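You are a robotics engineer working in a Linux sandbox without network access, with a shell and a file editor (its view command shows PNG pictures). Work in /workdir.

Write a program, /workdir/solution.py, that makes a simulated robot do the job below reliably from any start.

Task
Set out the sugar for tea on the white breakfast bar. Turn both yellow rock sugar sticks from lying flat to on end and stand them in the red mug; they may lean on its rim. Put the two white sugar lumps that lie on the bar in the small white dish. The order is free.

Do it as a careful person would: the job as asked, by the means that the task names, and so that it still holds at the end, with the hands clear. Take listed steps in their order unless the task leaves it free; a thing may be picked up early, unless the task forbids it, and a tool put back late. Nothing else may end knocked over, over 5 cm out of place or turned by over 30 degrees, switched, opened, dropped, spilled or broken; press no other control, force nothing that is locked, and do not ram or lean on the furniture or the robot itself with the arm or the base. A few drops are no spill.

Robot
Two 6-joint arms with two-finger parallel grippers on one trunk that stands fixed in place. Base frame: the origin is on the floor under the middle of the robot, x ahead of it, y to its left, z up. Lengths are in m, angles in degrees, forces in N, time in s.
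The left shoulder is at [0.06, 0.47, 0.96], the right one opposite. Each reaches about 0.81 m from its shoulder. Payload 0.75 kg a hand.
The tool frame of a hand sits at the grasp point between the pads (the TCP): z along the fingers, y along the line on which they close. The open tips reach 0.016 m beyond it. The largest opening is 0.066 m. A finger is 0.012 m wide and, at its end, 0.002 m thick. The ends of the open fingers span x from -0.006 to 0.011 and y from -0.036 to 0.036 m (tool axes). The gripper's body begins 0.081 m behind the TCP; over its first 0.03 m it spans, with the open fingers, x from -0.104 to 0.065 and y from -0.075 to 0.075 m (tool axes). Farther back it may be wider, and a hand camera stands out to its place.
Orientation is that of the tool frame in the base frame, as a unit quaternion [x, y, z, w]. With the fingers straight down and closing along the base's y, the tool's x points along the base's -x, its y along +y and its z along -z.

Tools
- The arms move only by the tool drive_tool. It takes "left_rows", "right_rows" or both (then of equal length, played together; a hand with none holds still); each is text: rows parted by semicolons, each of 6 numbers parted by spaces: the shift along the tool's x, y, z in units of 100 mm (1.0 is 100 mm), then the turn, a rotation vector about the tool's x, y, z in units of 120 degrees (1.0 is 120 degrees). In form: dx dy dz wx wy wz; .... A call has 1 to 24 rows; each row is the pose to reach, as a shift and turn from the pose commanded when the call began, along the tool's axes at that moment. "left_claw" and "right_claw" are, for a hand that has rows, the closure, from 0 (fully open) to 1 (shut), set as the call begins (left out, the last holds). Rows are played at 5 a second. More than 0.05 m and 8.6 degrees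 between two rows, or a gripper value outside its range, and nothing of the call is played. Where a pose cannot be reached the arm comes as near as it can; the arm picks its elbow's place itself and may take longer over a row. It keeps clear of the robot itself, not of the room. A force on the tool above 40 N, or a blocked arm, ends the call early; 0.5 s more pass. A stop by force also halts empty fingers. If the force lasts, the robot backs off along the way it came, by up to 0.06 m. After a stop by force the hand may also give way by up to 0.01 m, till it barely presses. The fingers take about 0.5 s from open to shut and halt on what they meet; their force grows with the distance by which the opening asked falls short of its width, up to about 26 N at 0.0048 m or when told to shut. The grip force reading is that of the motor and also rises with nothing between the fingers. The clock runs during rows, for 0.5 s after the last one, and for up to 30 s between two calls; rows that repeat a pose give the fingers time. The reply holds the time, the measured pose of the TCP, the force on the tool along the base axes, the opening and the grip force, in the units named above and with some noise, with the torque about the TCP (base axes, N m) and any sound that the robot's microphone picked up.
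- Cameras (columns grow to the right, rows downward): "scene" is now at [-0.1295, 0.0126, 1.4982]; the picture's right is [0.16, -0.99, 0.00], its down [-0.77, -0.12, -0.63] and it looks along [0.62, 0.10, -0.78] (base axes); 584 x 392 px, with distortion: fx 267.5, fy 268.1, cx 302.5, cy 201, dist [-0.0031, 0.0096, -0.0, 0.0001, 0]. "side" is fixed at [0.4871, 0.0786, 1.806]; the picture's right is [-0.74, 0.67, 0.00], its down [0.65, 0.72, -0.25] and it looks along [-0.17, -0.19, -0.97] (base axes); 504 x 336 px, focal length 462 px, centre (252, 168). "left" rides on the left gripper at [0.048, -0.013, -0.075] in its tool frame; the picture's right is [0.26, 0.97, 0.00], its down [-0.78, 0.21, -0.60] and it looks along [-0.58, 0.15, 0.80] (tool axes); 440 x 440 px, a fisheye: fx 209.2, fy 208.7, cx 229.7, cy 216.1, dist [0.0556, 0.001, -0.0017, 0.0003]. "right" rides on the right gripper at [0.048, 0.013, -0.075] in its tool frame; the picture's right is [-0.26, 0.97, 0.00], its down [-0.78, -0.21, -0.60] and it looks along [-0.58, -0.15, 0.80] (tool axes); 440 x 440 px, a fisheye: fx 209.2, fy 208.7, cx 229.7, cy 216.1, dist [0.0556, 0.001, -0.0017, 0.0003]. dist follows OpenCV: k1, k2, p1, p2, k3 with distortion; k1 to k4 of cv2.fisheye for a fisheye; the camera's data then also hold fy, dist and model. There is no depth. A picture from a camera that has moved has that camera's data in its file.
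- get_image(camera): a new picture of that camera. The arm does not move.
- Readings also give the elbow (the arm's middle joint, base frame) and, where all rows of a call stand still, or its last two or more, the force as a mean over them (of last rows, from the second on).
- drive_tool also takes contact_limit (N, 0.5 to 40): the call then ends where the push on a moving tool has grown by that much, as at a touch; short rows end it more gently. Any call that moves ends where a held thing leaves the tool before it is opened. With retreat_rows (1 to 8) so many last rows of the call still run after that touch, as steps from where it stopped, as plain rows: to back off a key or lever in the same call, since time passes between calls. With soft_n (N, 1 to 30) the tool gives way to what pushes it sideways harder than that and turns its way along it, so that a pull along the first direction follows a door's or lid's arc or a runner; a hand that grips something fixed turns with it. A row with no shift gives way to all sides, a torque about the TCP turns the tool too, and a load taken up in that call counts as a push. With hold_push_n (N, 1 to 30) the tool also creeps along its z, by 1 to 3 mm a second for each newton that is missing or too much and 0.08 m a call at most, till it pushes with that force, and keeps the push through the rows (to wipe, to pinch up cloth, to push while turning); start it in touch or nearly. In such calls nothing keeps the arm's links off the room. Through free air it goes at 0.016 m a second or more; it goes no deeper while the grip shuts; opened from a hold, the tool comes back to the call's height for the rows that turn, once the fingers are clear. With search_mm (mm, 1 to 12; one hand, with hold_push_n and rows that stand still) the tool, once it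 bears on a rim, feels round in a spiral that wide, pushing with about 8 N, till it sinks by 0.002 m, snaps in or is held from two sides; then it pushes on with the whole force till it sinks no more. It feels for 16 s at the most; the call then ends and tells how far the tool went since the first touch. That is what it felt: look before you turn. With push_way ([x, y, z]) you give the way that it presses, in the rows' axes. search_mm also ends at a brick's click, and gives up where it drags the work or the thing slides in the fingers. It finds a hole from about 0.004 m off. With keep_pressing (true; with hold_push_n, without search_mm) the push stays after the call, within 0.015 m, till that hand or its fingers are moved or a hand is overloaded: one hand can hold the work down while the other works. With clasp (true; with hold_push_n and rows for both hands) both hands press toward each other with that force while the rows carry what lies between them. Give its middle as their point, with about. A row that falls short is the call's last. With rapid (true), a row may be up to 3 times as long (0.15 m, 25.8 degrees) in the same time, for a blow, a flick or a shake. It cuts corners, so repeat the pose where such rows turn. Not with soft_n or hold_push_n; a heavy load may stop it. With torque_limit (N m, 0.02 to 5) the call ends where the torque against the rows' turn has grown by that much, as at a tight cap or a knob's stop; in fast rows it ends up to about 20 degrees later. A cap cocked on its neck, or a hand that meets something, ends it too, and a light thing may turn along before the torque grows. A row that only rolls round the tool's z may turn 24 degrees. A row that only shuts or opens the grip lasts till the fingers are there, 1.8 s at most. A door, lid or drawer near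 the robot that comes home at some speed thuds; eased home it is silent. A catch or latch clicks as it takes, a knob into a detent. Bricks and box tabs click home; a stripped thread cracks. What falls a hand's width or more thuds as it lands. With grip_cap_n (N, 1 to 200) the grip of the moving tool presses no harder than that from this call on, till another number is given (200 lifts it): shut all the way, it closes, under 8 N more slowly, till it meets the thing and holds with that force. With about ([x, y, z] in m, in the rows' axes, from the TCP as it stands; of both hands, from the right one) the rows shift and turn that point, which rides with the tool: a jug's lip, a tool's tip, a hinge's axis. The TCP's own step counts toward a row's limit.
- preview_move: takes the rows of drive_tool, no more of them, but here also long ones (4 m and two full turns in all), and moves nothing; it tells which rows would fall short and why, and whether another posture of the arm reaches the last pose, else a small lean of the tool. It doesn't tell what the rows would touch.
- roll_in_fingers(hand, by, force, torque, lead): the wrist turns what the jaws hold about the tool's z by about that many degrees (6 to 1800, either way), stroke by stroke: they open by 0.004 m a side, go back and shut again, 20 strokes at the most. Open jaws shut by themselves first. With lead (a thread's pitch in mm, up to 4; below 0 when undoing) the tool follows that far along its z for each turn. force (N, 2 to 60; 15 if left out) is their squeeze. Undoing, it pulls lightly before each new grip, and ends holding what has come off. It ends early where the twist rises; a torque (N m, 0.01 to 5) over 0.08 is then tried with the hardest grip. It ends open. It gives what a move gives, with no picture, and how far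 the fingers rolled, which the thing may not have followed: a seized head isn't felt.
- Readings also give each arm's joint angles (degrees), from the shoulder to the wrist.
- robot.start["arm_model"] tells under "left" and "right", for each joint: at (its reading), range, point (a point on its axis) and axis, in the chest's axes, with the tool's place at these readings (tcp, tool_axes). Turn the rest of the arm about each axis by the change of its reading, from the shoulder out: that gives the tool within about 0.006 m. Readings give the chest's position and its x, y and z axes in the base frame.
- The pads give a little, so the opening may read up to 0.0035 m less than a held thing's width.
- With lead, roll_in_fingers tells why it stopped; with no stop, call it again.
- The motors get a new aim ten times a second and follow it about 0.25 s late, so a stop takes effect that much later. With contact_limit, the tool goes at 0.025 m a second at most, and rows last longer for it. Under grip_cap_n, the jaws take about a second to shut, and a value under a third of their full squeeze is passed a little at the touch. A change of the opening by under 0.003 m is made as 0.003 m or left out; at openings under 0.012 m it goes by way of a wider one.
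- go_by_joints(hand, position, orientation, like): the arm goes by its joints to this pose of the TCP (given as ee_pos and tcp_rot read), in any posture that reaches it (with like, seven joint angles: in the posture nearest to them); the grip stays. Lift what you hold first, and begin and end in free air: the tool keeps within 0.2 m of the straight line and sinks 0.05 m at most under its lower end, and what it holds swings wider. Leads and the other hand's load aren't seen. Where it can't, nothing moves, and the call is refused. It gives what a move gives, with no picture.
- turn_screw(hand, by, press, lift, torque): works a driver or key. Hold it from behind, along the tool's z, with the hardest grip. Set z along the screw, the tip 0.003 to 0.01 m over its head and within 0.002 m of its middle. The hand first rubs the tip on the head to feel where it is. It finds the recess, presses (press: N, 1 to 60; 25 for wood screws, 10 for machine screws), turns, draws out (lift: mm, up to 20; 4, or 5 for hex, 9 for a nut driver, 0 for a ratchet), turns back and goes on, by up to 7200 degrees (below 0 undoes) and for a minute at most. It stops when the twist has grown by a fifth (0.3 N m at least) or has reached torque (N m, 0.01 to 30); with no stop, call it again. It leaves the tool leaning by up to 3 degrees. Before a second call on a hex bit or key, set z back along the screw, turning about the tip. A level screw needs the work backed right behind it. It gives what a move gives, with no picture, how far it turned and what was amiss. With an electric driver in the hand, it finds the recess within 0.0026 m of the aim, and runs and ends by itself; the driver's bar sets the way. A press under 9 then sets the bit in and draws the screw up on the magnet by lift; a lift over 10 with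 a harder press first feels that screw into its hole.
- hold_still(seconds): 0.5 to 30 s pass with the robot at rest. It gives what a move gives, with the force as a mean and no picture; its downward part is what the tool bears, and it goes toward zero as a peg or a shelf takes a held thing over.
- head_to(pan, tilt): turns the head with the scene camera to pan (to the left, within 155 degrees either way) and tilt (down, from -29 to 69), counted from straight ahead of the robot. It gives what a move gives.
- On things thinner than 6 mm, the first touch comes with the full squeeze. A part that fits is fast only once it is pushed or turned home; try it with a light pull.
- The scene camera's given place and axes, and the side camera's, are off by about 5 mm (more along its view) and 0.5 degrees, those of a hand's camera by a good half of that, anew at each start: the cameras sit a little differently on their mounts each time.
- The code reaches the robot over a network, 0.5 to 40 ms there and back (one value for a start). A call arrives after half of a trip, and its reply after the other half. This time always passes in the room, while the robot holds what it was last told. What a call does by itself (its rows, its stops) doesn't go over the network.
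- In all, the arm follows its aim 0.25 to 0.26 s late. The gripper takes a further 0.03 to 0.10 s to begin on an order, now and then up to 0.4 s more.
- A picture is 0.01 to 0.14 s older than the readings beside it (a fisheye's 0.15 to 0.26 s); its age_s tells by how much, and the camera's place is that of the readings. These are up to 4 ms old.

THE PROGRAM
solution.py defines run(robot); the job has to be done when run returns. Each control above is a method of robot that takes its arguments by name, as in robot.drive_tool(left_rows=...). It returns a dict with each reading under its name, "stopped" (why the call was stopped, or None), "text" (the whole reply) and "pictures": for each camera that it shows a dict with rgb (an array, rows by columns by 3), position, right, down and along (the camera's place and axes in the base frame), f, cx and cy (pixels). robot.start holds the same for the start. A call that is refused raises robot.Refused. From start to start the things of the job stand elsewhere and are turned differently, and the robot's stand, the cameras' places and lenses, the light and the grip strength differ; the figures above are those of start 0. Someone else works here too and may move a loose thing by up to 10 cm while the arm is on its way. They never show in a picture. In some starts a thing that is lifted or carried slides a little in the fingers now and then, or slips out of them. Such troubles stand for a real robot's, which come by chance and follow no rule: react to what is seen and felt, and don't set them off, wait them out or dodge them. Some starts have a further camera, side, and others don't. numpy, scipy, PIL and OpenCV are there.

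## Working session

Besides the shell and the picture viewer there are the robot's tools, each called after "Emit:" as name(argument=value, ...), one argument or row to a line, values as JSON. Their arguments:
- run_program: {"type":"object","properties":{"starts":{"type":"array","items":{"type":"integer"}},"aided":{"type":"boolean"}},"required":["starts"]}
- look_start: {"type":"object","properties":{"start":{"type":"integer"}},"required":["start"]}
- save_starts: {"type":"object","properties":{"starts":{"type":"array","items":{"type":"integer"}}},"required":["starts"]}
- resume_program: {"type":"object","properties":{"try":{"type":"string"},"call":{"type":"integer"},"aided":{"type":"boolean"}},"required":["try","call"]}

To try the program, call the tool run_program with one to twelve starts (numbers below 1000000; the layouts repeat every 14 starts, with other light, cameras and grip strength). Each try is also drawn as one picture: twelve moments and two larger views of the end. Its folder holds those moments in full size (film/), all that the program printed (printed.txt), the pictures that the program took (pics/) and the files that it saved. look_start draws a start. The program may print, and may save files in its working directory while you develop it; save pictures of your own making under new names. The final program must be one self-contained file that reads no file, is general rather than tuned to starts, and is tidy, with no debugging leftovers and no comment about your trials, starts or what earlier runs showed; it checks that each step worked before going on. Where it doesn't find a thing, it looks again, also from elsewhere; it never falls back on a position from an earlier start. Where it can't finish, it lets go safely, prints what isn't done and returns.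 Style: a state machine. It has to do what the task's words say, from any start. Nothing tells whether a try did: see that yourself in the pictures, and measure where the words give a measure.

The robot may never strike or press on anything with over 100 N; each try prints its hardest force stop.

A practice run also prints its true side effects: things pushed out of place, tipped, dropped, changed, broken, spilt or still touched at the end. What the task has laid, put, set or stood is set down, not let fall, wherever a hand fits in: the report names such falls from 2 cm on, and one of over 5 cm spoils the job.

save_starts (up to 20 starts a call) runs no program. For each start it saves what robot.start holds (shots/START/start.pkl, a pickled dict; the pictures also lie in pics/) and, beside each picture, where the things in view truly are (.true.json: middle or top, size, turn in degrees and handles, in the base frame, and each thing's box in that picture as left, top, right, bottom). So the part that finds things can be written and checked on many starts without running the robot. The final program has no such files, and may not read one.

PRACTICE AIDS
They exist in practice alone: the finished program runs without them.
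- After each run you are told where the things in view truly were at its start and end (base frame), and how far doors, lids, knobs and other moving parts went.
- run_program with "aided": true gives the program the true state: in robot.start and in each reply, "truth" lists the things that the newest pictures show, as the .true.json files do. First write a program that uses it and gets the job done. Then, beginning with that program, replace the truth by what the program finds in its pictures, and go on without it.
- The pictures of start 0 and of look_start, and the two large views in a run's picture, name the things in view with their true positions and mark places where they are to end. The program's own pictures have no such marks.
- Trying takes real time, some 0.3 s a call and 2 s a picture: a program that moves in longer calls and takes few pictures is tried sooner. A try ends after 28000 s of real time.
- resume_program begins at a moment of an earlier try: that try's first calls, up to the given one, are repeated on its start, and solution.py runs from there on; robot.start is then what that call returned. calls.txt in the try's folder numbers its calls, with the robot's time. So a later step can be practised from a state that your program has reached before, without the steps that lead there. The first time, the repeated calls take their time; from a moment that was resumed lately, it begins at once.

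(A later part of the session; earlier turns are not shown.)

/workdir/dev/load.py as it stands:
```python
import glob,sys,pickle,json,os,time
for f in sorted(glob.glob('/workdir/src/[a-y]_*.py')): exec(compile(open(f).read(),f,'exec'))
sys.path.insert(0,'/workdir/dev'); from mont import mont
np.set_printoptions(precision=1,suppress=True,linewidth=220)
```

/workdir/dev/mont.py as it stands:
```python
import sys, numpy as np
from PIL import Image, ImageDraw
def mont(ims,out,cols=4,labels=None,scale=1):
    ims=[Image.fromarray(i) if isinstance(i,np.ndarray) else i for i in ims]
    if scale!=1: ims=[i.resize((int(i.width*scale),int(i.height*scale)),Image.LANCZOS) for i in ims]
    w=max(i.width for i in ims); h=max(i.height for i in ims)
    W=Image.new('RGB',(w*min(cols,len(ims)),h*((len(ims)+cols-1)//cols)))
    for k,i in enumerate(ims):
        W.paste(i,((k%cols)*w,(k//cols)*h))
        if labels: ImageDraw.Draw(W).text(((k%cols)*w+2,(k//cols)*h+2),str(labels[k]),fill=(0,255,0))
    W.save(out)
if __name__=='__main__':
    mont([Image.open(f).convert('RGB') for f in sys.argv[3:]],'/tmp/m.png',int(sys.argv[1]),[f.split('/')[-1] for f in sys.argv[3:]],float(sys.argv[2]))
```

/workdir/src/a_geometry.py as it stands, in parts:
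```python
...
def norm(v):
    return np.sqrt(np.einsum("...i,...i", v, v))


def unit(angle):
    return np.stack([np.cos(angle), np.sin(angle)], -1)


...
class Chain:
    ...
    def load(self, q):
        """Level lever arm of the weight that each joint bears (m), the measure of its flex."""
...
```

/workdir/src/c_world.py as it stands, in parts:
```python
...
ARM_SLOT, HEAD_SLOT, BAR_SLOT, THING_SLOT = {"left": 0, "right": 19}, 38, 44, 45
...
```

View /tmp/m1.png

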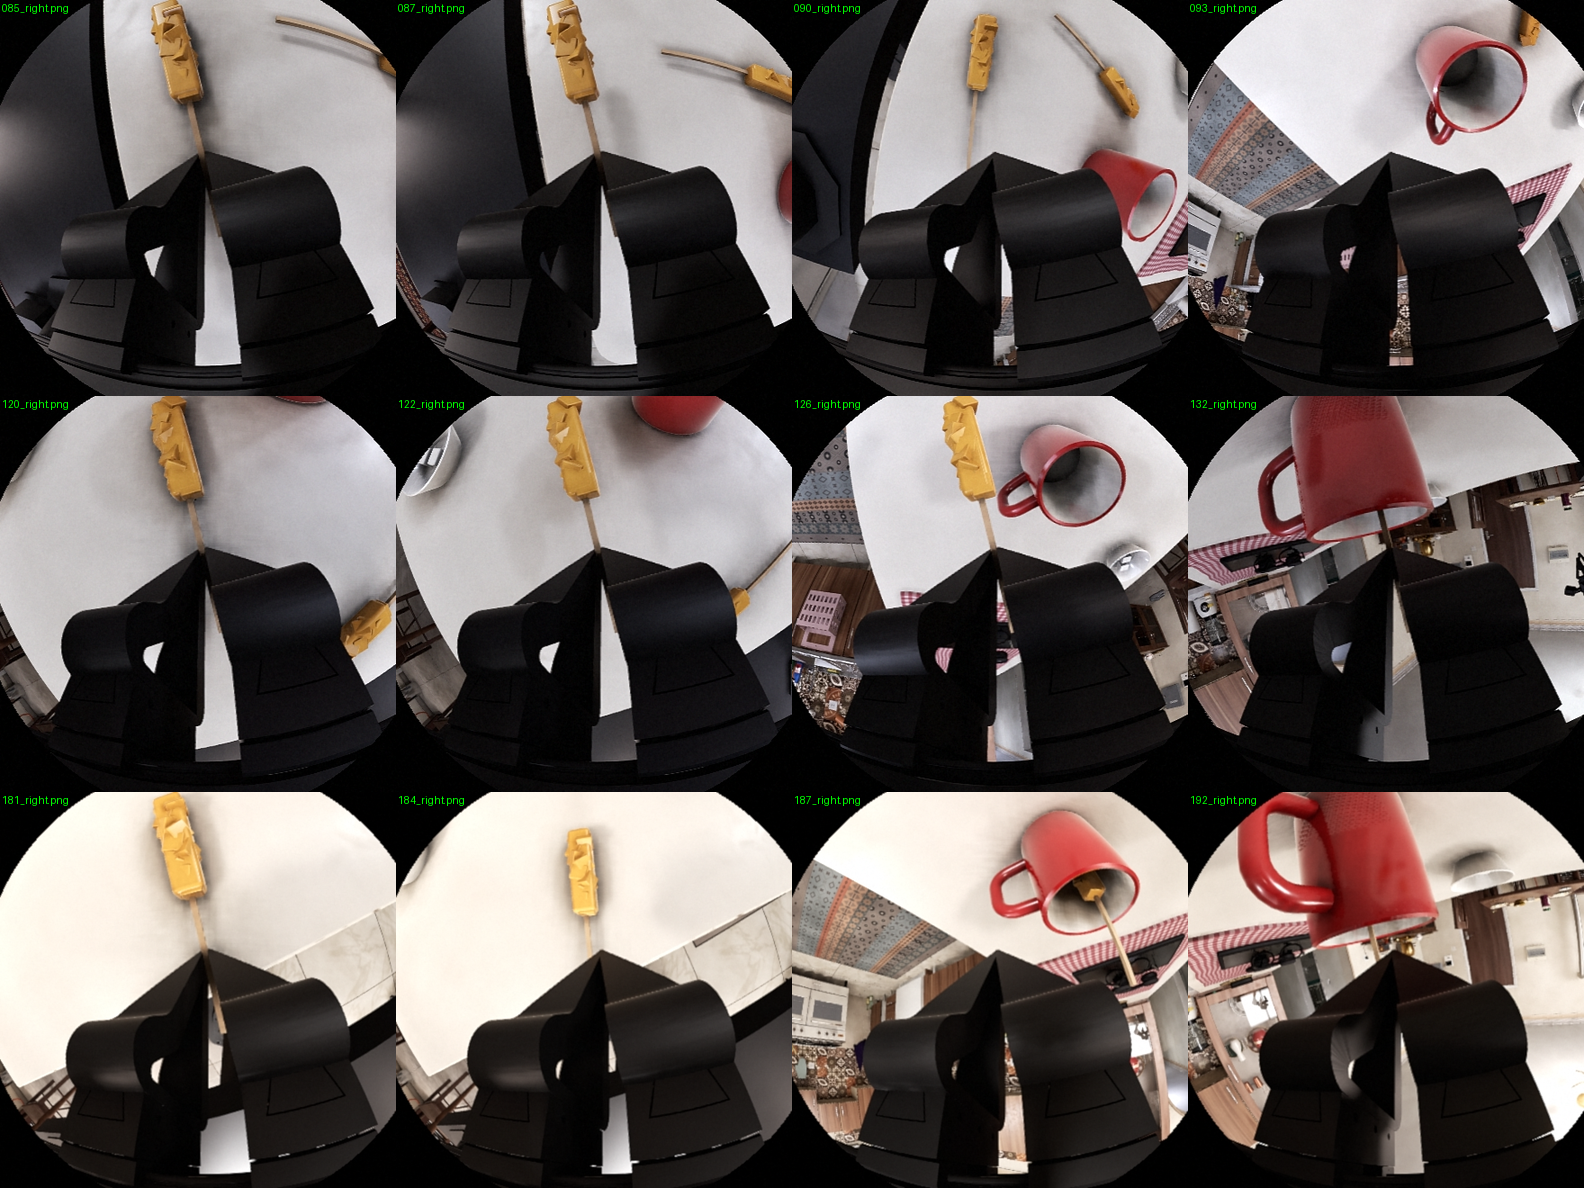

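```bash
cd /workdir && cat > /tmp/a.py <<'E'
exec(open('/workdir/dev/load.py').read())
for s in range(6):
    log=pickle.load(open(f'runs/011_start{s}/log.pkl','rb'))
    n=0; show=0
    print('start',s)
    for name,k,r in log:
        if name in('note','start'): continue
        n+=1
        if 'grip_cap_n' in k: show=5; hand='left' if 'left_rows' in k else 'right'; print('  --- grip',k['grip_cap_n'])
        if show and name!='get_image':
            show-=1
            print('   ',n,name,r['time'],r[hand+'_grip_width'],r[hand+'_finger_force'],np.round(r[hand+'_ee_pos'],3).tolist(),r['stopped'], [l for l in r['text'].split('\n') if 'sound' in l.lower() or 'heard' in l.lower()])
E
OMP_NUM_THREADS=1 python3 /tmp/a.py | cut -c1-220
```

```text
start 0
  --- grip 15
    14 drive_tool 35.0 0.0187 15.6 [0.389, 0.014, 0.914] None []
    16 drive_tool 36.8 0.0187 15.5 [0.392, 0.016, 0.948] None []
    18 drive_tool 40.3 0.0187 15.4 [0.504, 0.091, 0.987] None []
    21 drive_tool 43.6 0.0187 14.8 [0.498, 0.077, 0.962] None []
    22 drive_tool 46.1 0.0187 15.1 [0.497, 0.075, 0.924] None []
  --- grip 15
    39 drive_tool 76.3 0.0182 14.9 [0.401, -0.082, 0.918] None []
    41 drive_tool 78.1 0.0182 15.1 [0.4, -0.082, 0.948] None []
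    43 drive_tool 82.7 0.0182 15.0 [0.517, 0.159, 1.019] None []
    46 drive_tool 86.0 0.0182 15.1 [0.482, 0.092, 0.963] None []
    47 drive_tool 88.8 0.0182 15.1 [0.48, 0.092, 0.926] None []
  --- grip 200
    72 drive_tool 131.6 0.0019 25.7 [0.526, -0.089, 0.917] None []
    74 drive_tool 133.4 0.0019 26.4 [0.526, -0.089, 0.953] None []
    76 drive_tool 139.8 0.0019 26.1 [0.459, -0.086, 0.97] None []
    77 drive_tool 141.8 0.0019 25.7 [0.443, -0.083, 0.955] None []
    78 drive_tool 144.3 0.0019 25.9 [0.442, -0.084, 0.916] None []
  --- grip 200
    94 drive_tool 170.7 0.0019 25.9 [0.344, -0.152, 0.913] None []
    96 drive_tool 172.5 0.0019 25.7 [0.345, -0.153, 0.951] None []
    98 drive_tool 178.0 0.0019 26.0 [0.415, -0.202, 1.055] None []
    99 drive_tool 179.5 0.0019 26.3 [0.431, -0.223, 1.07] None []
    102 drive_tool 184.2 0.0019 26.1 [0.492, -0.239, 1.106] None []
  --- grip 200
    122 drive_tool 223.8 0.0019 25.9 [0.42, -0.066, 0.912] None []
    124 drive_tool 225.7 0.0019 26.4 [0.42, -0.067, 0.946] None []
    126 drive_tool 231.2 0.0019 26.2 [0.433, -0.223, 1.068] None []
    129 drive_tool 236.1 0.0019 26.3 [0.473, -0.259, 1.105] None []
    130 drive_tool 240.6 0.0019 26.2 [0.471, -0.256, 1.011] None []
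start 1
  --- grip 15
    45 drive_tool 131.4 0.0184 13.2 [0.452, 0.144, 0.915] None []
    47 drive_tool 133.2 0.0184 13.1 [0.451, 0.146, 0.95] None []
    49 drive_tool 137.3 0.0184 13.5 [0.665, 0.119, 1.0] None []
    52 drive_tool 140.4 0.0184 13.4 [0.7, 0.082, 0.961] None []
    53 drive_tool 142.8 0.0184 13.6 [0.7, 0.08, 0.936] None []
  --- grip 15
    76 drive_tool 182.1 0.017 12.5 [0.471, 0.062, 0.914] None []
    78 drive_tool 184.0 0.017 13.3 [0.474, 0.061, 0.948] None []
    80 drive_tool 188.0 0.017 13.2 [0.667, 0.121, 1.039] None []
    83 drive_tool 191.7 0.017 13.1 [0.68, 0.1, 0.962] None []
    84 drive_tool 194.0 0.017 13.2 [0.68, 0.098, 0.936] None []
  --- grip 200
    104 drive_tool 234.0 0.0019 23.4 [0.463, -0.142, 0.911] None []
    106 drive_tool 235.9 0.0019 22.3 [0.461, -0.144, 0.946] None []
    108 drive_tool 241.7 0.0019 22.8 [0.544, -0.128, 1.025] None []
    109 drive_tool 245.6 0.0019 23.6 [0.62, -0.218, 1.066] None []
    112 drive_tool 252.2 0.0019 23.1 [0.677, -0.136, 1.106] None []
  --- grip 200
    131 drive_tool 296.6 0.0151 22.4 [0.47, -0.034, 0.913] None []
    133 drive_tool 298.4 0.0151 23.4 [0.47, -0.034, 0.951] None []
    135 drive_tool 303.3 0.0151 23.3 [0.398, -0.089, 0.95] None []
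    136 drive_tool 305.8 0.0151 22.8 [0.397, -0.088, 0.917] None []
    138 drive_tool 307.7 0.0321 0.0 [0.397, -0.088, 0.916] None []
  --- grip 200
    152 drive_tool 337.2 0.0019 23.0 [0.478, -0.217, 0.915] None []
    154 drive_tool 339.1 0.0019 23.0 [0.478, -0.218, 0.947] None []
    156 drive_tool 344.4 0.0019 23.6 [0.608, -0.105, 1.06] None []
    159 drive_tool 349.8 0.0019 23.3 [0.651, -0.142, 1.102] None []
    160 drive_tool 354.4 0.0019 23.1 [0.654, -0.142, 1.01] None []
start 2
  --- grip 15
    29 drive_tool 80.9 0.0168 12.8 [0.389, 0.113, 0.912] None []
    31 drive_tool 82.7 0.0168 12.7 [0.391, 0.116, 0.946] None []
    33 drive_tool 86.6 0.0168 13.0 [0.578, 0.066, 0.987] None []
    36 drive_tool 90.3 0.0168 12.5 [0.587, 0.04, 0.961] None []
    37 drive_tool 93.1 0.0168 12.7 [0.588, 0.038, 0.925] None []
  --- grip 15
    61 drive_tool 142.8 0.0154 13.0 [0.529, -0.141, 0.91] None []
    63 drive_tool 144.7 0.0154 11.8 [0.528, -0.142, 0.943] None []
    65 drive_tool 148.5 0.0154 12.5 [0.56, 0.008, 1.042] None []
    68 drive_tool 152.4 0.0154 12.8 [0.568, 0.034, 0.958] None []
    69 drive_tool 154.8 0.0154 12.7 [0.569, 0.036, 0.931] None []
  --- grip 200
    87 drive_tool 184.7 0.0018 33.1 [0.492, -0.112, 0.912] None []
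    89 drive_tool 186.6 0.0018 32.7 [0.494, -0.113, 0.949] None []
    91 drive_tool 192.3 0.0018 32.7 [0.586, -0.194, 1.029] None []
    92 drive_tool 193.2 0.0018 33.0 [0.586, -0.193, 1.029] None []
    95 drive_tool 197.7 0.0018 32.7 [0.534, -0.078, 1.073] None []
  --- grip 200
    123 drive_tool 264.7 0.0018 32.6 [0.405, -0.202, 0.911] None []
    125 drive_tool 266.6 0.0018 33.0 [0.404, -0.202, 0.949] None []
    127 drive_tool 272.4 0.0018 33.0 [0.53, -0.135, 1.011] None []
    128 drive_tool 276.8 0.0018 32.8 [0.581, -0.203, 1.047] None []
    131 drive_tool 284.7 0.0018 33.1 [0.628, -0.144, 1.102] None []
  --- grip 200
    150 drive_tool 323.3 0.0018 33.0 [0.348, -0.094, 0.912] None []
    152 drive_tool 325.6 0.0 25.3 [0.347, -0.095, 0.948] stopped in row 6 (right hand): the held thing left the tool; the commanded pose is now the measured one []
    153 go_by_joints 326.4 0.0 25.5 [0.347, -0.095, 0.947] None []
    155 drive_tool 332.3 0.0 26.1 [0.519, -0.106, 1.001] None []
    156 drive_tool 336.2 0.0 25.7 [0.58, -0.202, 1.032] None []
start 3
  --- grip 15
    14 drive_tool 32.7 0.0184 14.1 [0.434, 0.068, 0.913] None []
    16 drive_tool 34.5 0.0184 14.3 [0.432, 0.068, 0.95] None []
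    18 drive_tool 38.1 0.0184 14.4 [0.569, 0.063, 0.992] None []
    21 drive_tool 40.9 0.0184 14.5 [0.58, 0.039, 0.964] None []
    22 drive_tool 43.4 0.0184 14.3 [0.578, 0.038, 0.925] None []
  --- grip 15
    38 drive_tool 72.0 0.017 14.2 [0.453, -0.002, 0.915] None []
    40 drive_tool 73.9 0.017 14.4 [0.458, -0.0, 0.957] None []
    42 drive_tool 78.1 0.017 14.1 [0.569, 0.055, 0.984] None []
    45 drive_tool 81.4 0.017 13.7 [0.558, 0.054, 0.953] None []
    46 drive_tool 83.5 0.017 14.4 [0.559, 0.056, 0.93] None []
  --- grip 200
    66 drive_tool 117.8 0.002 25.4 [0.401, -0.23, 0.921] None []
    68 drive_tool 119.7 0.002 24.8 [0.399, -0.23, 0.959] None []
    70 drive_tool 123.4 0.002 24.9 [0.531, -0.263, 1.052] None []
    73 drive_tool 128.0 0.002 25.0 [0.6, -0.231, 1.098] None []
    74 drive_tool 132.5 0.002 25.0 [0.602, -0.234, 1.005] None []
  --- grip 200
    98 drive_tool 170.4 0.015 24.7 [0.468, -0.263, 0.915] None []
    100 drive_tool 172.2 0.015 24.7 [0.467, -0.264, 0.952] None []
    102 drive_tool 177.9 0.015 25.2 [0.434, -0.24, 0.957] None []
    103 drive_tool 180.5 0.015 24.8 [0.434, -0.239, 0.919] None []
    104 drive_tool 181.4 0.015 25.4 [0.434, -0.24, 0.916] None []
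  --- grip 200
    117 drive_tool 205.4 0.002 25.2 [0.366, -0.223, 0.906] None []
    119 drive_tool 207.3 0.002 25.2 [0.365, -0.221, 0.946] None []
    121 drive_tool 213.0 0.002 25.0 [0.512, -0.206, 1.015] None []
    122 drive_tool 216.9 0.002 24.8 [0.551, -0.286, 1.045] None []
    125 drive_tool 221.5 0.002 25.0 [0.529, -0.157, 1.084] None []
start 4
  --- grip 15
    26 drive_tool 64.5 0.0152 13.3 [0.277, -0.103, 0.912] None []
    28 drive_tool 66.3 0.0152 13.6 [0.277, -0.103, 0.951] None []
    30 drive_tool 70.8 0.0152 12.9 [0.533, -0.134, 0.984] None []
    33 drive_tool 73.4 0.0152 13.4 [0.536, -0.12, 0.959] None []
    34 drive_tool 76.1 0.0152 13.4 [0.536, -0.119, 0.922] None []
  --- grip 15
    50 drive_tool 103.9 0.0188 13.2 [0.307, -0.014, 0.911] None []
    52 drive_tool 105.7 0.0188 12.7 [0.306, -0.014, 0.947] None []
    54 drive_tool 110.7 0.0188 13.2 [0.547, -0.205, 1.019] None []
    57 drive_tool 113.6 0.0188 13.4 [0.516, -0.135, 0.96] None []
    58 drive_tool 116.3 0.0188 12.9 [0.515, -0.134, 0.921] None []
  --- grip 200
    78 drive_tool 145.3 0.002 27.5 [0.482, -0.284, 0.911] None []
    80 drive_tool 147.2 0.002 27.1 [0.482, -0.285, 0.952] None []
    82 drive_tool 152.7 0.002 27.7 [0.537, -0.346, 1.065] None []
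    83 drive_tool 153.6 0.002 27.2 [0.536, -0.346, 1.066] None []
    86 drive_tool 157.8 0.002 26.9 [0.593, -0.307, 1.103] None []
  --- grip 200
    107 drive_tool 195.4 0.002 26.8 [0.324, -0.1, 0.915] None []
    109 drive_tool 197.3 0.002 27.7 [0.324, -0.101, 0.954] None []
    111 drive_tool 202.5 0.002 26.9 [0.534, -0.329, 1.06] None []
    114 drive_tool 207.8 0.002 26.5 [0.565, -0.321, 1.092] None []
    115 drive_tool 212.3 0.002 27.1 [0.559, -0.315, 0.997] None []
start 5
  --- grip 15
    14 drive_tool 30.2 0.0186 13.2 [0.353, -0.102, 0.909] None []
    16 drive_tool 32.1 0.0186 12.9 [0.356, -0.103, 0.945] None []
    18 drive_tool 36.1 0.0186 13.6 [0.573, -0.104, 0.98] None []
    21 drive_tool 39.3 0.0186 13.9 [0.586, -0.085, 0.954] None []
    22 drive_tool 42.0 0.0186 13.4 [0.587, -0.086, 0.917] None []
  --- grip 15
    42 drive_tool 75.6 0.0184 13.2 [0.364, -0.032, 0.909] None []
    44 drive_tool 77.4 0.0184 13.3 [0.367, -0.034, 0.943] None []
    46 drive_tool 81.8 0.0184 12.9 [0.574, -0.106, 0.978] None []
    49 drive_tool 84.7 0.0184 14.1 [0.566, -0.1, 0.947] None []
    50 drive_tool 87.0 0.0184 13.5 [0.566, -0.1, 0.923] None []
  --- grip 200
    67 drive_tool 114.6 0.0021 22.8 [0.287, -0.264, 0.912] None []
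    69 drive_tool 116.4 0.0021 22.6 [0.285, -0.264, 0.952] None []
    71 drive_tool 119.3 0.0 17.7 [0.319, -0.324, 0.984] stopped in row 9 (right hand): the held thing left the tool; the commanded pose is now the measured one []
    72 go_by_joints 120.0 0.0 18.2 [0.319, -0.324, 0.984] None []
    74 drive_tool 123.5 0.0 17.7 [0.459, -0.378, 1.039] None []
  --- grip 200
    97 drive_tool 163.1 0.0021 22.9 [0.373, -0.197, 0.908] None []
    99 drive_tool 164.9 0.0021 23.0 [0.371, -0.197, 0.948] None []
    101 drive_tool 170.5 0.0021 22.3 [0.426, -0.328, 1.046] None []
    102 drive_tool 172.6 0.0021 22.6 [0.504, -0.369, 1.049] None []
    105 drive_tool 176.6 0.0021 23.0 [0.456, -0.318, 1.109] None []
```

```bash
cd /workdir && cat > dev/moves.py <<'E'
exec(open('/workdir/dev/load.py').read())
def truth_of(r):
    return r.get('truth')
for d in sys.argv[1:]:
    log=pickle.load(open(d+'/log.pkl','rb')); n=0; last={}; state=None
    print(d)
    for name,k,r in log:
        if name=='note': state=k['state']; continue
        if name!='start': n+=1
        t=r.get('truth')
        if not t: continue
        if n==0 and '-v' in os.environ.get('V',''): print(t)
        for e in t:
            nm=e['name']; p=np.array(e.get('middle',e.get('top')))
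            key=(nm,'middle' in e)
            if key in last and norm(p-last[key][0])>0.0015 and not ('stick' in nm or 'lump' in nm) or key in last and norm(p-last[key][0])>0.0015 and p[2]<0.908 and last[key][0][2]<0.908:
                print('   call %d-%d (%s) t=%.0f %s moved %s'%(last[key][1],n,state,r['time'],nm,(p-last[key][0])*1000))
            last[key]=(p,n)
E
python3 - <<'E'
import pickle
log=pickle.load(open('/workdir/runs/011_start3/log.pkl','rb'))
print(log[0][2]['truth'])
E
```

```text
[{'name': 'rock sugar stick', 'centre': [0.483, -0.229, 0.903], 'size': [0.016, 0.138, 0.016], 'yaw': 159.0, 'tilt': 0, 'foot_top_z': [0.895, 0.911]}, {'name': 'mug', 'top': [0.594, -0.219, 0.901], 'size': [0.047, 0.047], 'yaw': 78.0}, {'name': 'rock sugar stick', 'centre': [0.39, -0.193, 0.903], 'size': [0.016, 0.138, 0.016], 'yaw': 8.0, 'tilt': 0, 'foot_top_z': [0.895, 0.911]}, {'name': 'sugar lump', 'centre': [0.439, 0.073, 0.902], 'size': [0.019, 0.016, 0.015], 'yaw': -174.0, 'tilt': 0, 'foot_top_z': [0.895, 0.91]}, {'name': 'ground walnut dish', 'centre': [0.573, 0.048, 0.911], 'size': [0.092, 0.092, 0.031], 'yaw': 101.0, 'tilt': 0, 'foot_top_z': [0.895, 0.926]}, {'name': 'sugar lump', 'centre': [0.46, 0.005, 0.902], 'size': [0.019, 0.018, 0.015], 'yaw': -82.0, 'tilt': 0, 'foot_top_z': [0.895, 0.91]}, {'name': 'mug', 'centre': [0.598, -0.201, 0.938], 'size': [0.111, 0.072, 0.085], 'yaw': 78.0, 'tilt': 0, 'foot_top_z': [0.895, 0.98], 'handles': [[0.608, -0.154, 0.943]]}]
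```

```bash
cd /workdir && cat > dev/moves.py <<'E'
import pickle,sys,numpy as np
np.set_printoptions(precision=1,suppress=True)
for d in sys.argv[1:]:
    log=pickle.load(open(d+'/log.pkl','rb')); n=0; last={}; state=None
    print(d)
    for name,k,r in log:
        if name=='note': state=k['state']; continue
        if name!='start': n+=1
        t=r.get('truth')
        if not t or name not in('start','get_image'): continue
        for e in t:
            if 'centre' not in e: continue
            nm=e['name']; p=np.array(e['centre'])
            if 'stick' in nm or 'lump' in nm:
                if p[2]>0.9045: continue
                L=last.setdefault(nm,[])
                if not any(np.linalg.norm(p-q)<0.0025 for q in L):
                    if n: print('   call %d (%s) t=%.0f new place of %s %s yaw %s'%(n,state,r['time'],nm,p*1000,e['yaw']))
                    else: print('   start',nm,p*1000,e['yaw'])
                    L.append(p)
                continue
            if nm in last and np.linalg.norm(p-last[nm][0])>0.0015:
                print('   call %d-%d (%s) t=%.0f %s moved %s'%(last[nm][1],n,state,r['time'],nm,(p-last[nm][0])*1000))
            last[nm]=(p,n)
E
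python3 dev/moves.py runs/011_start*
```

```text
runs/011_start0
   start rock sugar stick [ 384. -160.  903.] -90.0
   start rock sugar stick [ 436. -116.  903.] 89.0
   start sugar lump [405. -78. 902.] 27.0
   start sugar lump [395.  23. 902.] 10.0Traceback (most recent call last):
  File "/workdir/dev/moves.py", line 18, in <module>
    if n: print('   call %d (%s) t=%.0f new place of %s %s yaw %s'%(n,state,r['time'],nm,p*1000,e['yaw']))
                                                                            ~^^^^^^^^
KeyError: 'time'
```

```bash
cd /workdir && sed -i "s/r\['time'\]/T/g; s/        t=r.get('truth')/        T=r.get('time',T); t=r.get('truth')/; s/state=None$/state=None; T=0/" dev/moves.py && python3 dev/moves.py runs/011_start*
```

```text
runs/011_start0
   start rock sugar stick [ 384. -160.  903.] -90.0
   start rock sugar stick [ 436. -116.  903.] 89.0
   start sugar lump [405. -78. 902.] 27.0
   start sugar lump [395.  23. 902.] 10.0
   call 15 (grasp) t=35 new place of sugar lump [391.  22. 903.] yaw 9.0
   call 64 (inspect) t=116 new place of rock sugar stick [515. -93. 903.] yaw 88.0
   call 83 (set_down) t=152 new place of rock sugar stick [453. -95. 903.] yaw -127.0
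runs/011_start1
   start rock sugar stick [ 497. -132.  903.] -88.0
   start rock sugar stick [504. -22. 903.] 94.0
   start sugar lump [453. 141. 902.] 79.0
   start sugar lump [475.  60. 902.] 172.0
   call 137 (grasp) t=306 new place of rock sugar stick [ 423. -104.  904.] yaw 50.0
   call 145 (inspect) t=324 new place of rock sugar stick [ 450. -189.  903.] yaw 50.0
runs/011_start2
   start rock sugar stick [ 484. -156.  903.] 171.0
   start rock sugar stick [ 380. -104.  903.] -106.0
   start sugar lump [ 528. -140.  902.] -124.0
   start sugar lump [390. 115. 902.] 122.0
   call 30 (grasp) t=81 new place of sugar lump [387. 113. 903.] yaw 122.0
   call 72-75 (set_down) t=160 ground walnut dish moved [-2. -2.  0.]
   call 108 (carry) t=229 new place of rock sugar stick [ 439. -203.  903.] yaw -90.0
   call 154 (grasp) t=326 new place of rock sugar stick [379. -96. 903.] yaw -114.0
runs/011_start3
   start rock sugar stick [ 483. -229.  903.] 159.0
   start rock sugar stick [ 390. -193.  903.] 8.0
   start sugar lump [439.  73. 902.] -174.0
   start sugar lump [460.   5. 902.] -82.0
   call 15 (grasp) t=33 new place of sugar lump [436.  73. 903.] yaw -174.0
   call 39 (grasp) t=72 new place of sugar lump [455.   4. 903.] yaw -83.0
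   call 44-50 (carry) t=86 ground walnut dish moved [-3.  1.  0.]
   call 105 (grasp) t=181 new place of rock sugar stick [ 404. -225.  904.] yaw -110.0
   call 127-132 (carry) t=234 mug moved [-26. -13.   0.]
runs/011_start4
   start rock sugar stick [ 423. -271.  903.] 74.0
   start rock sugar stick [ 317. -144.  903.] 178.0
   start sugar lump [ 271. -109.  902.] 41.0
   start sugar lump [304. -20. 902.] -9.0
runs/011_start5
   start rock sugar stick [ 406. -197.  903.] -106.0
   start rock sugar stick [ 284. -224.  903.] 3.0
   start sugar lump [367. -27. 902.] 175.0
   start sugar lump [355. -98. 902.] -44.0
   call 15 (grasp) t=30 new place of sugar lump [350. -93. 903.] yaw -44.0
   call 43 (grasp) t=76 new place of sugar lump [362. -26. 903.] yaw 176.0
   call 52-55 (set_down) t=92 ground walnut dish moved [-4. -2.  0.]
   call 73 (grasp) t=120 new place of rock sugar stick [ 302. -280.  903.] yaw 13.0
```

```bash
cd /workdir && cat > dev/held.py <<'E'
exec(open('/workdir/dev/load.py').read())
for d in sys.argv[1:]:
    log=pickle.load(open(d+'/log.pkl','rb')); print(d); prev=None
    for i,(name,k,r) in enumerate(log):
        if name!='note' or not k['hand']: continue
        t=log[i-1][2].get('truth'); cam=log[i-1][1]['camera']
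        pos,ax=k['pose']; x=k['x']
        if k['piece'] is None: continue
        kind='lump' if k['piece']<4 else 'stick'
        def tp(e):
            p=np.array(e['centre'])
            if kind=='stick':
                return p
            return p
        c=[e for e in t if kind in e['name']]
        if k['hold'] is not None and c:
            hp,ha,w=k['hold']; mid=hp+ha[:,0]*(0.0385 if kind=='stick' else 0)
            e=min(c,key=lambda e:norm(np.array(e['centre'])-pos-ax@mid))
            err=np.array(e['centre'])-pos-ax@mid
            a=ax@ha[:,0]
            ves=[v for v in t if ('top' in v if kind=='stick' else 'dish' in v['name'])]
            vs=THING_SLOT+(0 if kind=='stick' else 3)
            ve=(np.array(ves[0].get('top',ves[0].get('centre')))[:2]-x[vs:vs+2])*1000 if ves else None
            print('  %3d %-8s %-5s %s err world %s tool %s  tilt true %s est %.0f; vessel err %s bar %.1f'%(k['n'],k['state'],cam,kind,err*1000,err@ax*1000,e['tilt'],np.degrees(np.arcsin(abs(a[2]))) if kind=='stick' else np.degrees(np.arccos(abs((ax@ha)[2,2]))),ve,x[BAR_SLOT]*1000-895))
        elif k['state']=='grasp' and c:
            sl=THING_SLOT+3*k['piece']; est=x[sl:sl+2]+(unit(x[sl+2])*0.0385 if kind=='stick' else 0)
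            e=min(c,key=lambda e:norm(np.array(e['centre'])[:2]-est))
            err=np.r_[np.array(e['centre'])[:2]-est,0]
            print('  %3d %-8s %-5s %s MAP err world %s tool %s'%(k['n'],k['state'],cam,kind,err*1000,err@ax*1000))
E
OMP_NUM_THREADS=1 python3 dev/held.py runs/011_start{0,3,5} | grep -v scene
```

```text
runs/011_start0
   10 grasp    left  lump MAP err world [5.1 2.  0. ] tool [ 1.2  5.4 -0.2]
   15 grasp    left  lump err world [6.2 2.6 3. ] tool [ 1.   6.5 -3.2]  tilt true 0 est 0; vessel err [6.3 1.5] bar -2.1
   17 grasp    left  lump err world [5.7 2.  2.6] tool [ 0.6  6.  -2.7]  tilt true 0 est 0; vessel err [6.3 1.5] bar -2.1
   19 carry    left  lump err world [5.5 2.  3.7] tool [-2.   5.8 -3.2]  tilt true 11 est 10; vessel err [6.3 1.5] bar -2.1
   24 set_down left  lump err world [4.9 2.7 2.5] tool [-2.5  5.3 -1.7]  tilt true 10 est 10; vessel err [5.7 1.7] bar -3.0
   36 grasp    left  lump MAP err world [5.1 2.6 0. ] tool [-0.2  5.7  0.1]
   40 grasp    left  lump err world [5.1 2.7 2.8] tool [-1.5  5.8 -2.4]  tilt true 0 est 0; vessel err [4.8 1.7] bar -3.3
   42 grasp    left  lump err world [4.8 2.5 3.4] tool [-1.8  5.4 -3. ]  tilt true 1 est 1; vessel err [4.8 1.7] bar -3.3
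   44 carry    left  lump err world [5.5 2.1 1.6] tool [-4.6  4.  -0.8]  tilt true 20 est 20; vessel err [4.8 1.7] bar -3.3
   51 set_down left  lump err world [5.  2.1 1.4] tool [-2.6  4.9 -1. ]  tilt true 12 est 19; vessel err [5.7 0.8] bar -3.9
   64 grasp    right stick MAP err world [-50.9 -43.1   0. ] tool [ 49.3 -44.7   4. ]
   68 grasp    right stick MAP err world [0.2 2.7 0. ] tool [-0.1  2.7  0. ]
   73 grasp    right stick err world [0.4 2.5 1.6] tool [-0.9  2.5 -1.4]  tilt true 0 est 0; vessel err [4.8 1.5] bar -0.8
   75 grasp    right stick err world [0.  2.4 1.3] tool [-0.4  2.4 -1.2]  tilt true 0 est 0; vessel err [4.8 1.5] bar -0.8
   79 set_down right stick err world [2.7 0.6 0.7] tool [ 1.4 -2.2 -1.3]  tilt true 1 est 0; vessel err [4.8 1.5] bar -0.8
   87 grasp    right stick MAP err world [1.3 0.5 0. ] tool [ 1.2 -0.6  0.5]
   95 grasp    right stick err world [2.9 1.1 2.8] tool [ 3.8 -1.2 -1.4]  tilt true 0 est 0; vessel err [3.6 0.9] bar -2.4
   97 grasp    right stick err world [2.2 0.9 2.8] tool [ 3.1 -1.  -1.7]  tilt true 0 est 0; vessel err [3.6 0.9] bar -2.4
  100 carry    right stick err world [2.1 1.3 3.2] tool [-3.1 -1.1 -2.3]  tilt true 44 est 45; vessel err [3.6 0.9] bar -2.4
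  104 set_down right stick err world [2.5 6.  7.8] tool [-9.8  1.   2.6]  tilt true 91 est 90; vessel err [4.4 1.3] bar -2.1
  115 grasp    right stick MAP err world [ 3.8 -0.9  0. ] tool [ 3.2 -1.5  1.5]
  123 grasp    right stick err world [ 5.1 -0.4  3.3] tool [ 5.3 -2.7 -1.1]  tilt true 0 est 0; vessel err [4.  0.6] bar -1.4
  125 grasp    right stick err world [ 4.2 -1.3  3.2] tool [ 5.1 -1.4 -1.2]  tilt true 1 est 0; vessel err [4.  0.6] bar -1.4
  127 carry    right stick err world [ 3.8  0.2 -1. ] tool [-1.7 -3.2  1.6]  tilt true 49 est 45; vessel err [4.  0.6] bar -1.4
  133 set_down right stick err world [4.3 6.9 2.9] tool [-6.1 -0.1  6.2]  tilt true 95 est 90; vessel err [4.2 0.7] bar -1.3
runs/011_start3
   10 grasp    left  lump MAP err world [ 7.1 -3.4  0. ] tool [-4.1  6.7  0.6]
   15 grasp    left  lump err world [ 5.9 -5.6  3.9] tool [-6.8  5.2 -2.8]  tilt true 0 est 0; vessel err [ 6.2 -6.4] bar -2.9
   17 grasp    left  lump err world [ 6.3 -5.6  2.7] tool [-6.6  5.7 -1.7]  tilt true 0 est 1; vessel err [ 6.2 -6.4] bar -2.9
   19 carry    left  lump err world [ 6.3 -6.1  5.6] tool [-10.3  -0.7   0.5]  tilt true 26 est 25; vessel err [ 6.2 -6.4] bar -2.9
   23 set_down left  lump err world [ 5.3 -7.7  4.8] tool [-10.1  -2.6   1.2]  tilt true 26 est 25; vessel err [ 4.4 -6.1] bar -3.9
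   34 grasp    left  lump MAP err world [ 5.7 -4.4  0. ] tool [-4.9  5.   1.8]
   39 grasp    left  lump err world [ 4.4 -3.1  5. ] tool [-5.2  3.9 -3.5]  tilt true 0 est 0; vessel err [ 5.1 -5.5] bar -5.0
   41 grasp    left  lump err world [ 4.5 -2.6  4.5] tool [-4.6  4.1 -3.1]  tilt true 1 est 0; vessel err [ 5.1 -5.5] bar -5.0
   43 carry    left  lump err world [ 3.3 -4.9  5.6] tool [-6.9 -3.5 -2.5]  tilt true 11 est 10; vessel err [ 5.1 -5.5] bar -5.0
   50 set_down left  lump err world [ 3.8 -4.9  4. ] tool [-7.3 -1.3 -0.4]  tilt true 11 est 11; vessel err [ 1.5 -4.4] bar -5.2
   63 grasp    right stick MAP err world [3.  1.7 0. ] tool [1.1 3.3 0.5]
   67 grasp    right stick err world [1.6 3.4 5.8] tool [ 5.3  2.1 -4. ]  tilt true 0 est 0; vessel err [1.8 2. ] bar -5.6
   69 grasp    right stick err world [0.7 3.1 6.1] tool [ 5.2  1.2 -4.3]  tilt true 0 est 0; vessel err [1.8 2. ] bar -5.6
   71 carry    right stick err world [-0.3  2.4 10.5] tool [ -1.7   1.4 -10.5]  tilt true 45 est 45; vessel err [1.8 2. ] bar -5.6
   79 set_down right stick err world [-1.4  4.4 10.8] tool [-9.   4.3 -6.2]  tilt true 90 est 90; vessel err [0.8 1.9] bar -5.2
   91 grasp    right stick MAP err world [-0.6  2.1  0. ] tool [-1.9  0.9 -0.5]
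   99 grasp    right stick err world [0.2 1.6 6.2] tool [-1.5  0.4 -6.2]  tilt true 0 est 0; vessel err [7.6 1.4] bar -5.0
  101 grasp    right stick err world [-0.4  1.9  6.6] tool [-1.6  1.1 -6.6]  tilt true 1 est 0; vessel err [7.6 1.4] bar -5.0
  105 set_down right stick err world [0.  2.2 5.9] tool [-0.7 -2.1 -5.9]  tilt true 1 est 0; vessel err [7.6 1.4] bar -5.0
  113 grasp    right stick MAP err world [-0.2  2.8  0. ] tool [-1.  -2.6 -0.5]
  118 grasp    right stick err world [0.5 4.4 6.7] tool [ 2.  -4.3 -6.5]  tilt true 0 est 0; vessel err [4.6 1.3] bar -6.0
  120 grasp    right stick err world [-0.2  3.8  6.9] tool [ 1.6 -3.5 -6.9]  tilt true 0 est 0; vessel err [4.6 1.3] bar -6.0
  123 carry    right stick err world [-1.9  0.1  8.1] tool [-1.  -0.7 -8.2]  tilt true 48 est 45; vessel err [4.6 1.3] bar -6.0
  126 carry    right stick err world [-0.6  2.   9.7] tool [-4.9  2.  -8.4]  tilt true 63 est 60; vessel err [4.2 0.9] bar -6.9
  132 set_down right stick err world [-7.2 -4.3  3.8] tool [-0.2  3.4 -8.6]  tilt true 75 est 90; vessel err [-20.6 -12.9] bar -5.5
runs/011_start5
   10 grasp    right lump MAP err world [-0.8  2.6  0. ] tool [-1.3  2.4  0.2]
   15 grasp    right lump err world [-3.4  4.3 -0.1] tool [-0.7  5.4  0.3]  tilt true 0 est 0; vessel err [-2.1  2.4] bar 0.8
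   17 grasp    right lump err world [-2.3  3.7 -0.6] tool [-0.9  4.2  0.7]  tilt true 1 est 0; vessel err [-2.1  2.4] bar 0.8
   19 carry    right lump err world [-2.9  2.2 -1.6] tool [2.7 2.9 0.3]  tilt true 20 est 20; vessel err [-2.1  2.4] bar 0.8
   24 set_down right lump err world [-3.5  2.8 -2.4] tool [2.2 4.3 1.5]  tilt true 20 est 20; vessel err [-3.7  2. ] bar 0.6
   35 grasp    right lump MAP err world [-2.5  2.1  0. ] tool [-1.8  2.7  0.3]
   43 grasp    right lump err world [-3.7  2.  -1.5] tool [-1.4  3.8  1.8]  tilt true 0 est 0; vessel err [-3.6  2.3] bar 0.3
   45 grasp    right lump err world [-3.2  1.8 -2. ] tool [-1.2  3.3  2.3]  tilt true 1 est 1; vessel err [-3.6  2.3] bar 0.3
   47 carry    right lump err world [-3.9  0.8 -3.8] tool [5.  1.8 1.5]  tilt true 21 est 21; vessel err [-3.6  2.3] bar 0.3
   52 set_down right lump err world [-4.5  2.4 -4.1] tool [4.  4.6 2.4]  tilt true 21 est 20; vessel err [-4.2  2.1] bar 0.3
   63 grasp    right stick MAP err world [-5.4  2.8  0. ] tool [ 2.7 -5.3  1.3]
   68 grasp    right stick err world [-5.7  3.4  1.7] tool [ 4.1 -5.5 -0.1]  tilt true 0 est 0; vessel err [-8.9  3.1] bar -0.8
   70 grasp    right stick err world [-5.8  3.1  2.2] tool [ 4.  -5.6 -0.6]  tilt true 0 est 0; vessel err [-8.9  3.1] bar -0.8
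   73 recover  right stick err world [ -7.1  15.5 -61.9] tool [  8.2 -12.7  62.4]  tilt true 0 est 16; vessel err [-8.9  3.1] bar -0.8
   75 carry    right stick err world [-141.8   93.9 -106.8] tool [181.4  70.7  49.1]  tilt true 0 est 44; vessel err [-8.9  3.1] bar -0.8
   83 set_down right stick err world [-84.6 103.3 -69.4] tool [ 52.5 129.7  55.5]  tilt true 0 est 89; vessel err [-7.3  1.2] bar 1.0
   94 grasp    right stick MAP err world [-6.7  0.4  0. ] tool [-6.   1.4 -2.8]
   98 grasp    right stick err world [-7.1  1.9 -0.2] tool [-6.8  0.2 -2.9]  tilt true 0 est 0; vessel err [-7.6  0.8] bar 1.7
  100 grasp    right stick err world [-6.  1. -0.] tool [-5.5  0.6 -2.5]  tilt true 0 est 0; vessel err [-7.6  0.8] bar 1.7
  103 carry    right stick err world [-5.9  0.2 -1.9] tool [5.3 3.3 0.1]  tilt true 45 est 45; vessel err [-7.6  0.8] bar 1.7
  108 set_down right stick err world [-8.1  2.3  1.3] tool [ 0.2  7.8 -3.4]  tilt true 90 est 90; vessel err [-7.4  0.6] bar 2.0
```

```bash
cd /workdir && sed -n '/inspect right 5/,$p' runs/011_start3/printed.txt | tail -32 | cut -c1-200; ls runs/011_start3/pics/*.png | tail -12 | tr '\n' ' '; python3 dev/mont.py 4 0.9 $(ls runs/011_start3/pics/*.png | tail -8)
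```

```text
     plan 5 ('right', 5.9, True) 0.2s
     91 look right m-HOHOHOs step [ 0.5 -0.  -0.4] [('mug', [586.0, -220.0])]
     plan 5 ('right', 8.4, False) 1.9s
     97 descend cost 8.4 final False tilt 0 left [-1.7  0.8 -1. ] q [27, 25, 85, 0, 71, -43]
[101 t=172] carry right 5
[101 t=172] set_down right 5
     104 descend cost 7.8 final False tilt 0 left [ 0.  -0.5 -0.6] q [32, 21, 91, 0, 68, -128]
[107 t=185] survey right 5
     109 look head mdHOHOHOs step [ 1.5  0.1 -1.9] 
[109 t=189] choose right 5
     plan 5 ('right', 0.8, True) 0.6s
[109 t=189] inspect right 5
     111 look right -dHOHOHOs step [ 1.7  1.5 -0. ] [('dish', [563.0, 42.0])]
[111 t=195] grasp right 5
     plan 5 ('right', 0.8, True) 0.7s
     113 look right --HOHOHOs step [0.2 0.7 0.4] 
     116 descend cost 0.8 final True tilt 25 left [-0.3  0.7 -0.2] q [51, 10, 112, -30, 53, -92]
[120 t=207] carry right 5
     124 look right ?-HOHOHOHA step [-0.3 -0.6 -0.3] 
     124 look head mdHOHOHOHA step [ 2.1  0.9 -2. ] 
     127 look right mdHOHOHOHA step [-1.2  0.   4.4] 
     127 look head mdHOHOHOHA step [ 1.   0.5 -0.6] 
[127 t=222] set_down right 5
     131 descend cost 0.5 final True tilt 65 left [-0.4 -0.2  0.2] q [12, 18, 99, 84, 38, -103]
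[134 t=237] confirm right 5
     135 look right --HOHOHOHO step [ 0.2 -0.3 -2.4] 
     137 look right ??HOHOHOHO step [ 0.   0.  -0.1] 
[137 t=240] survey right 5
     139 look head mdHOHOHOHO step [0.4 0.1 0.7] [('mug', [565.0, -233.0])]
[139 t=245] choose right 5
Done: both sticks stand in the mug and both lumps lie in the dish.
rest [[0.01, -0.008, 0.012], [-0.009, 0.008, 0.012], [[0.013, 0.004, 0.006], [0.013, 0.004, 0.144]], [[-0.013, -0.007, 0.006], [-0.013, -0.007, 0.144]]] t 245.4
runs/011_start3/pics/136_right.png runs/011_start3/pics/138_right.png runs/011_start3/pics/144_right.png runs/011_start3/pics/146_right.png runs/011_start3/pics/150_right.png runs/011_start3/pics/151_scene.png runs/011_start3/pics/153_right.png runs/011_start3/pics/154_scene.png runs/011_start3/pics/160_right.png runs/011_start3/pics/163_right.png runs/011_start3/pics/165_right.png runs/011_start3/pics/167_scene.png 
```

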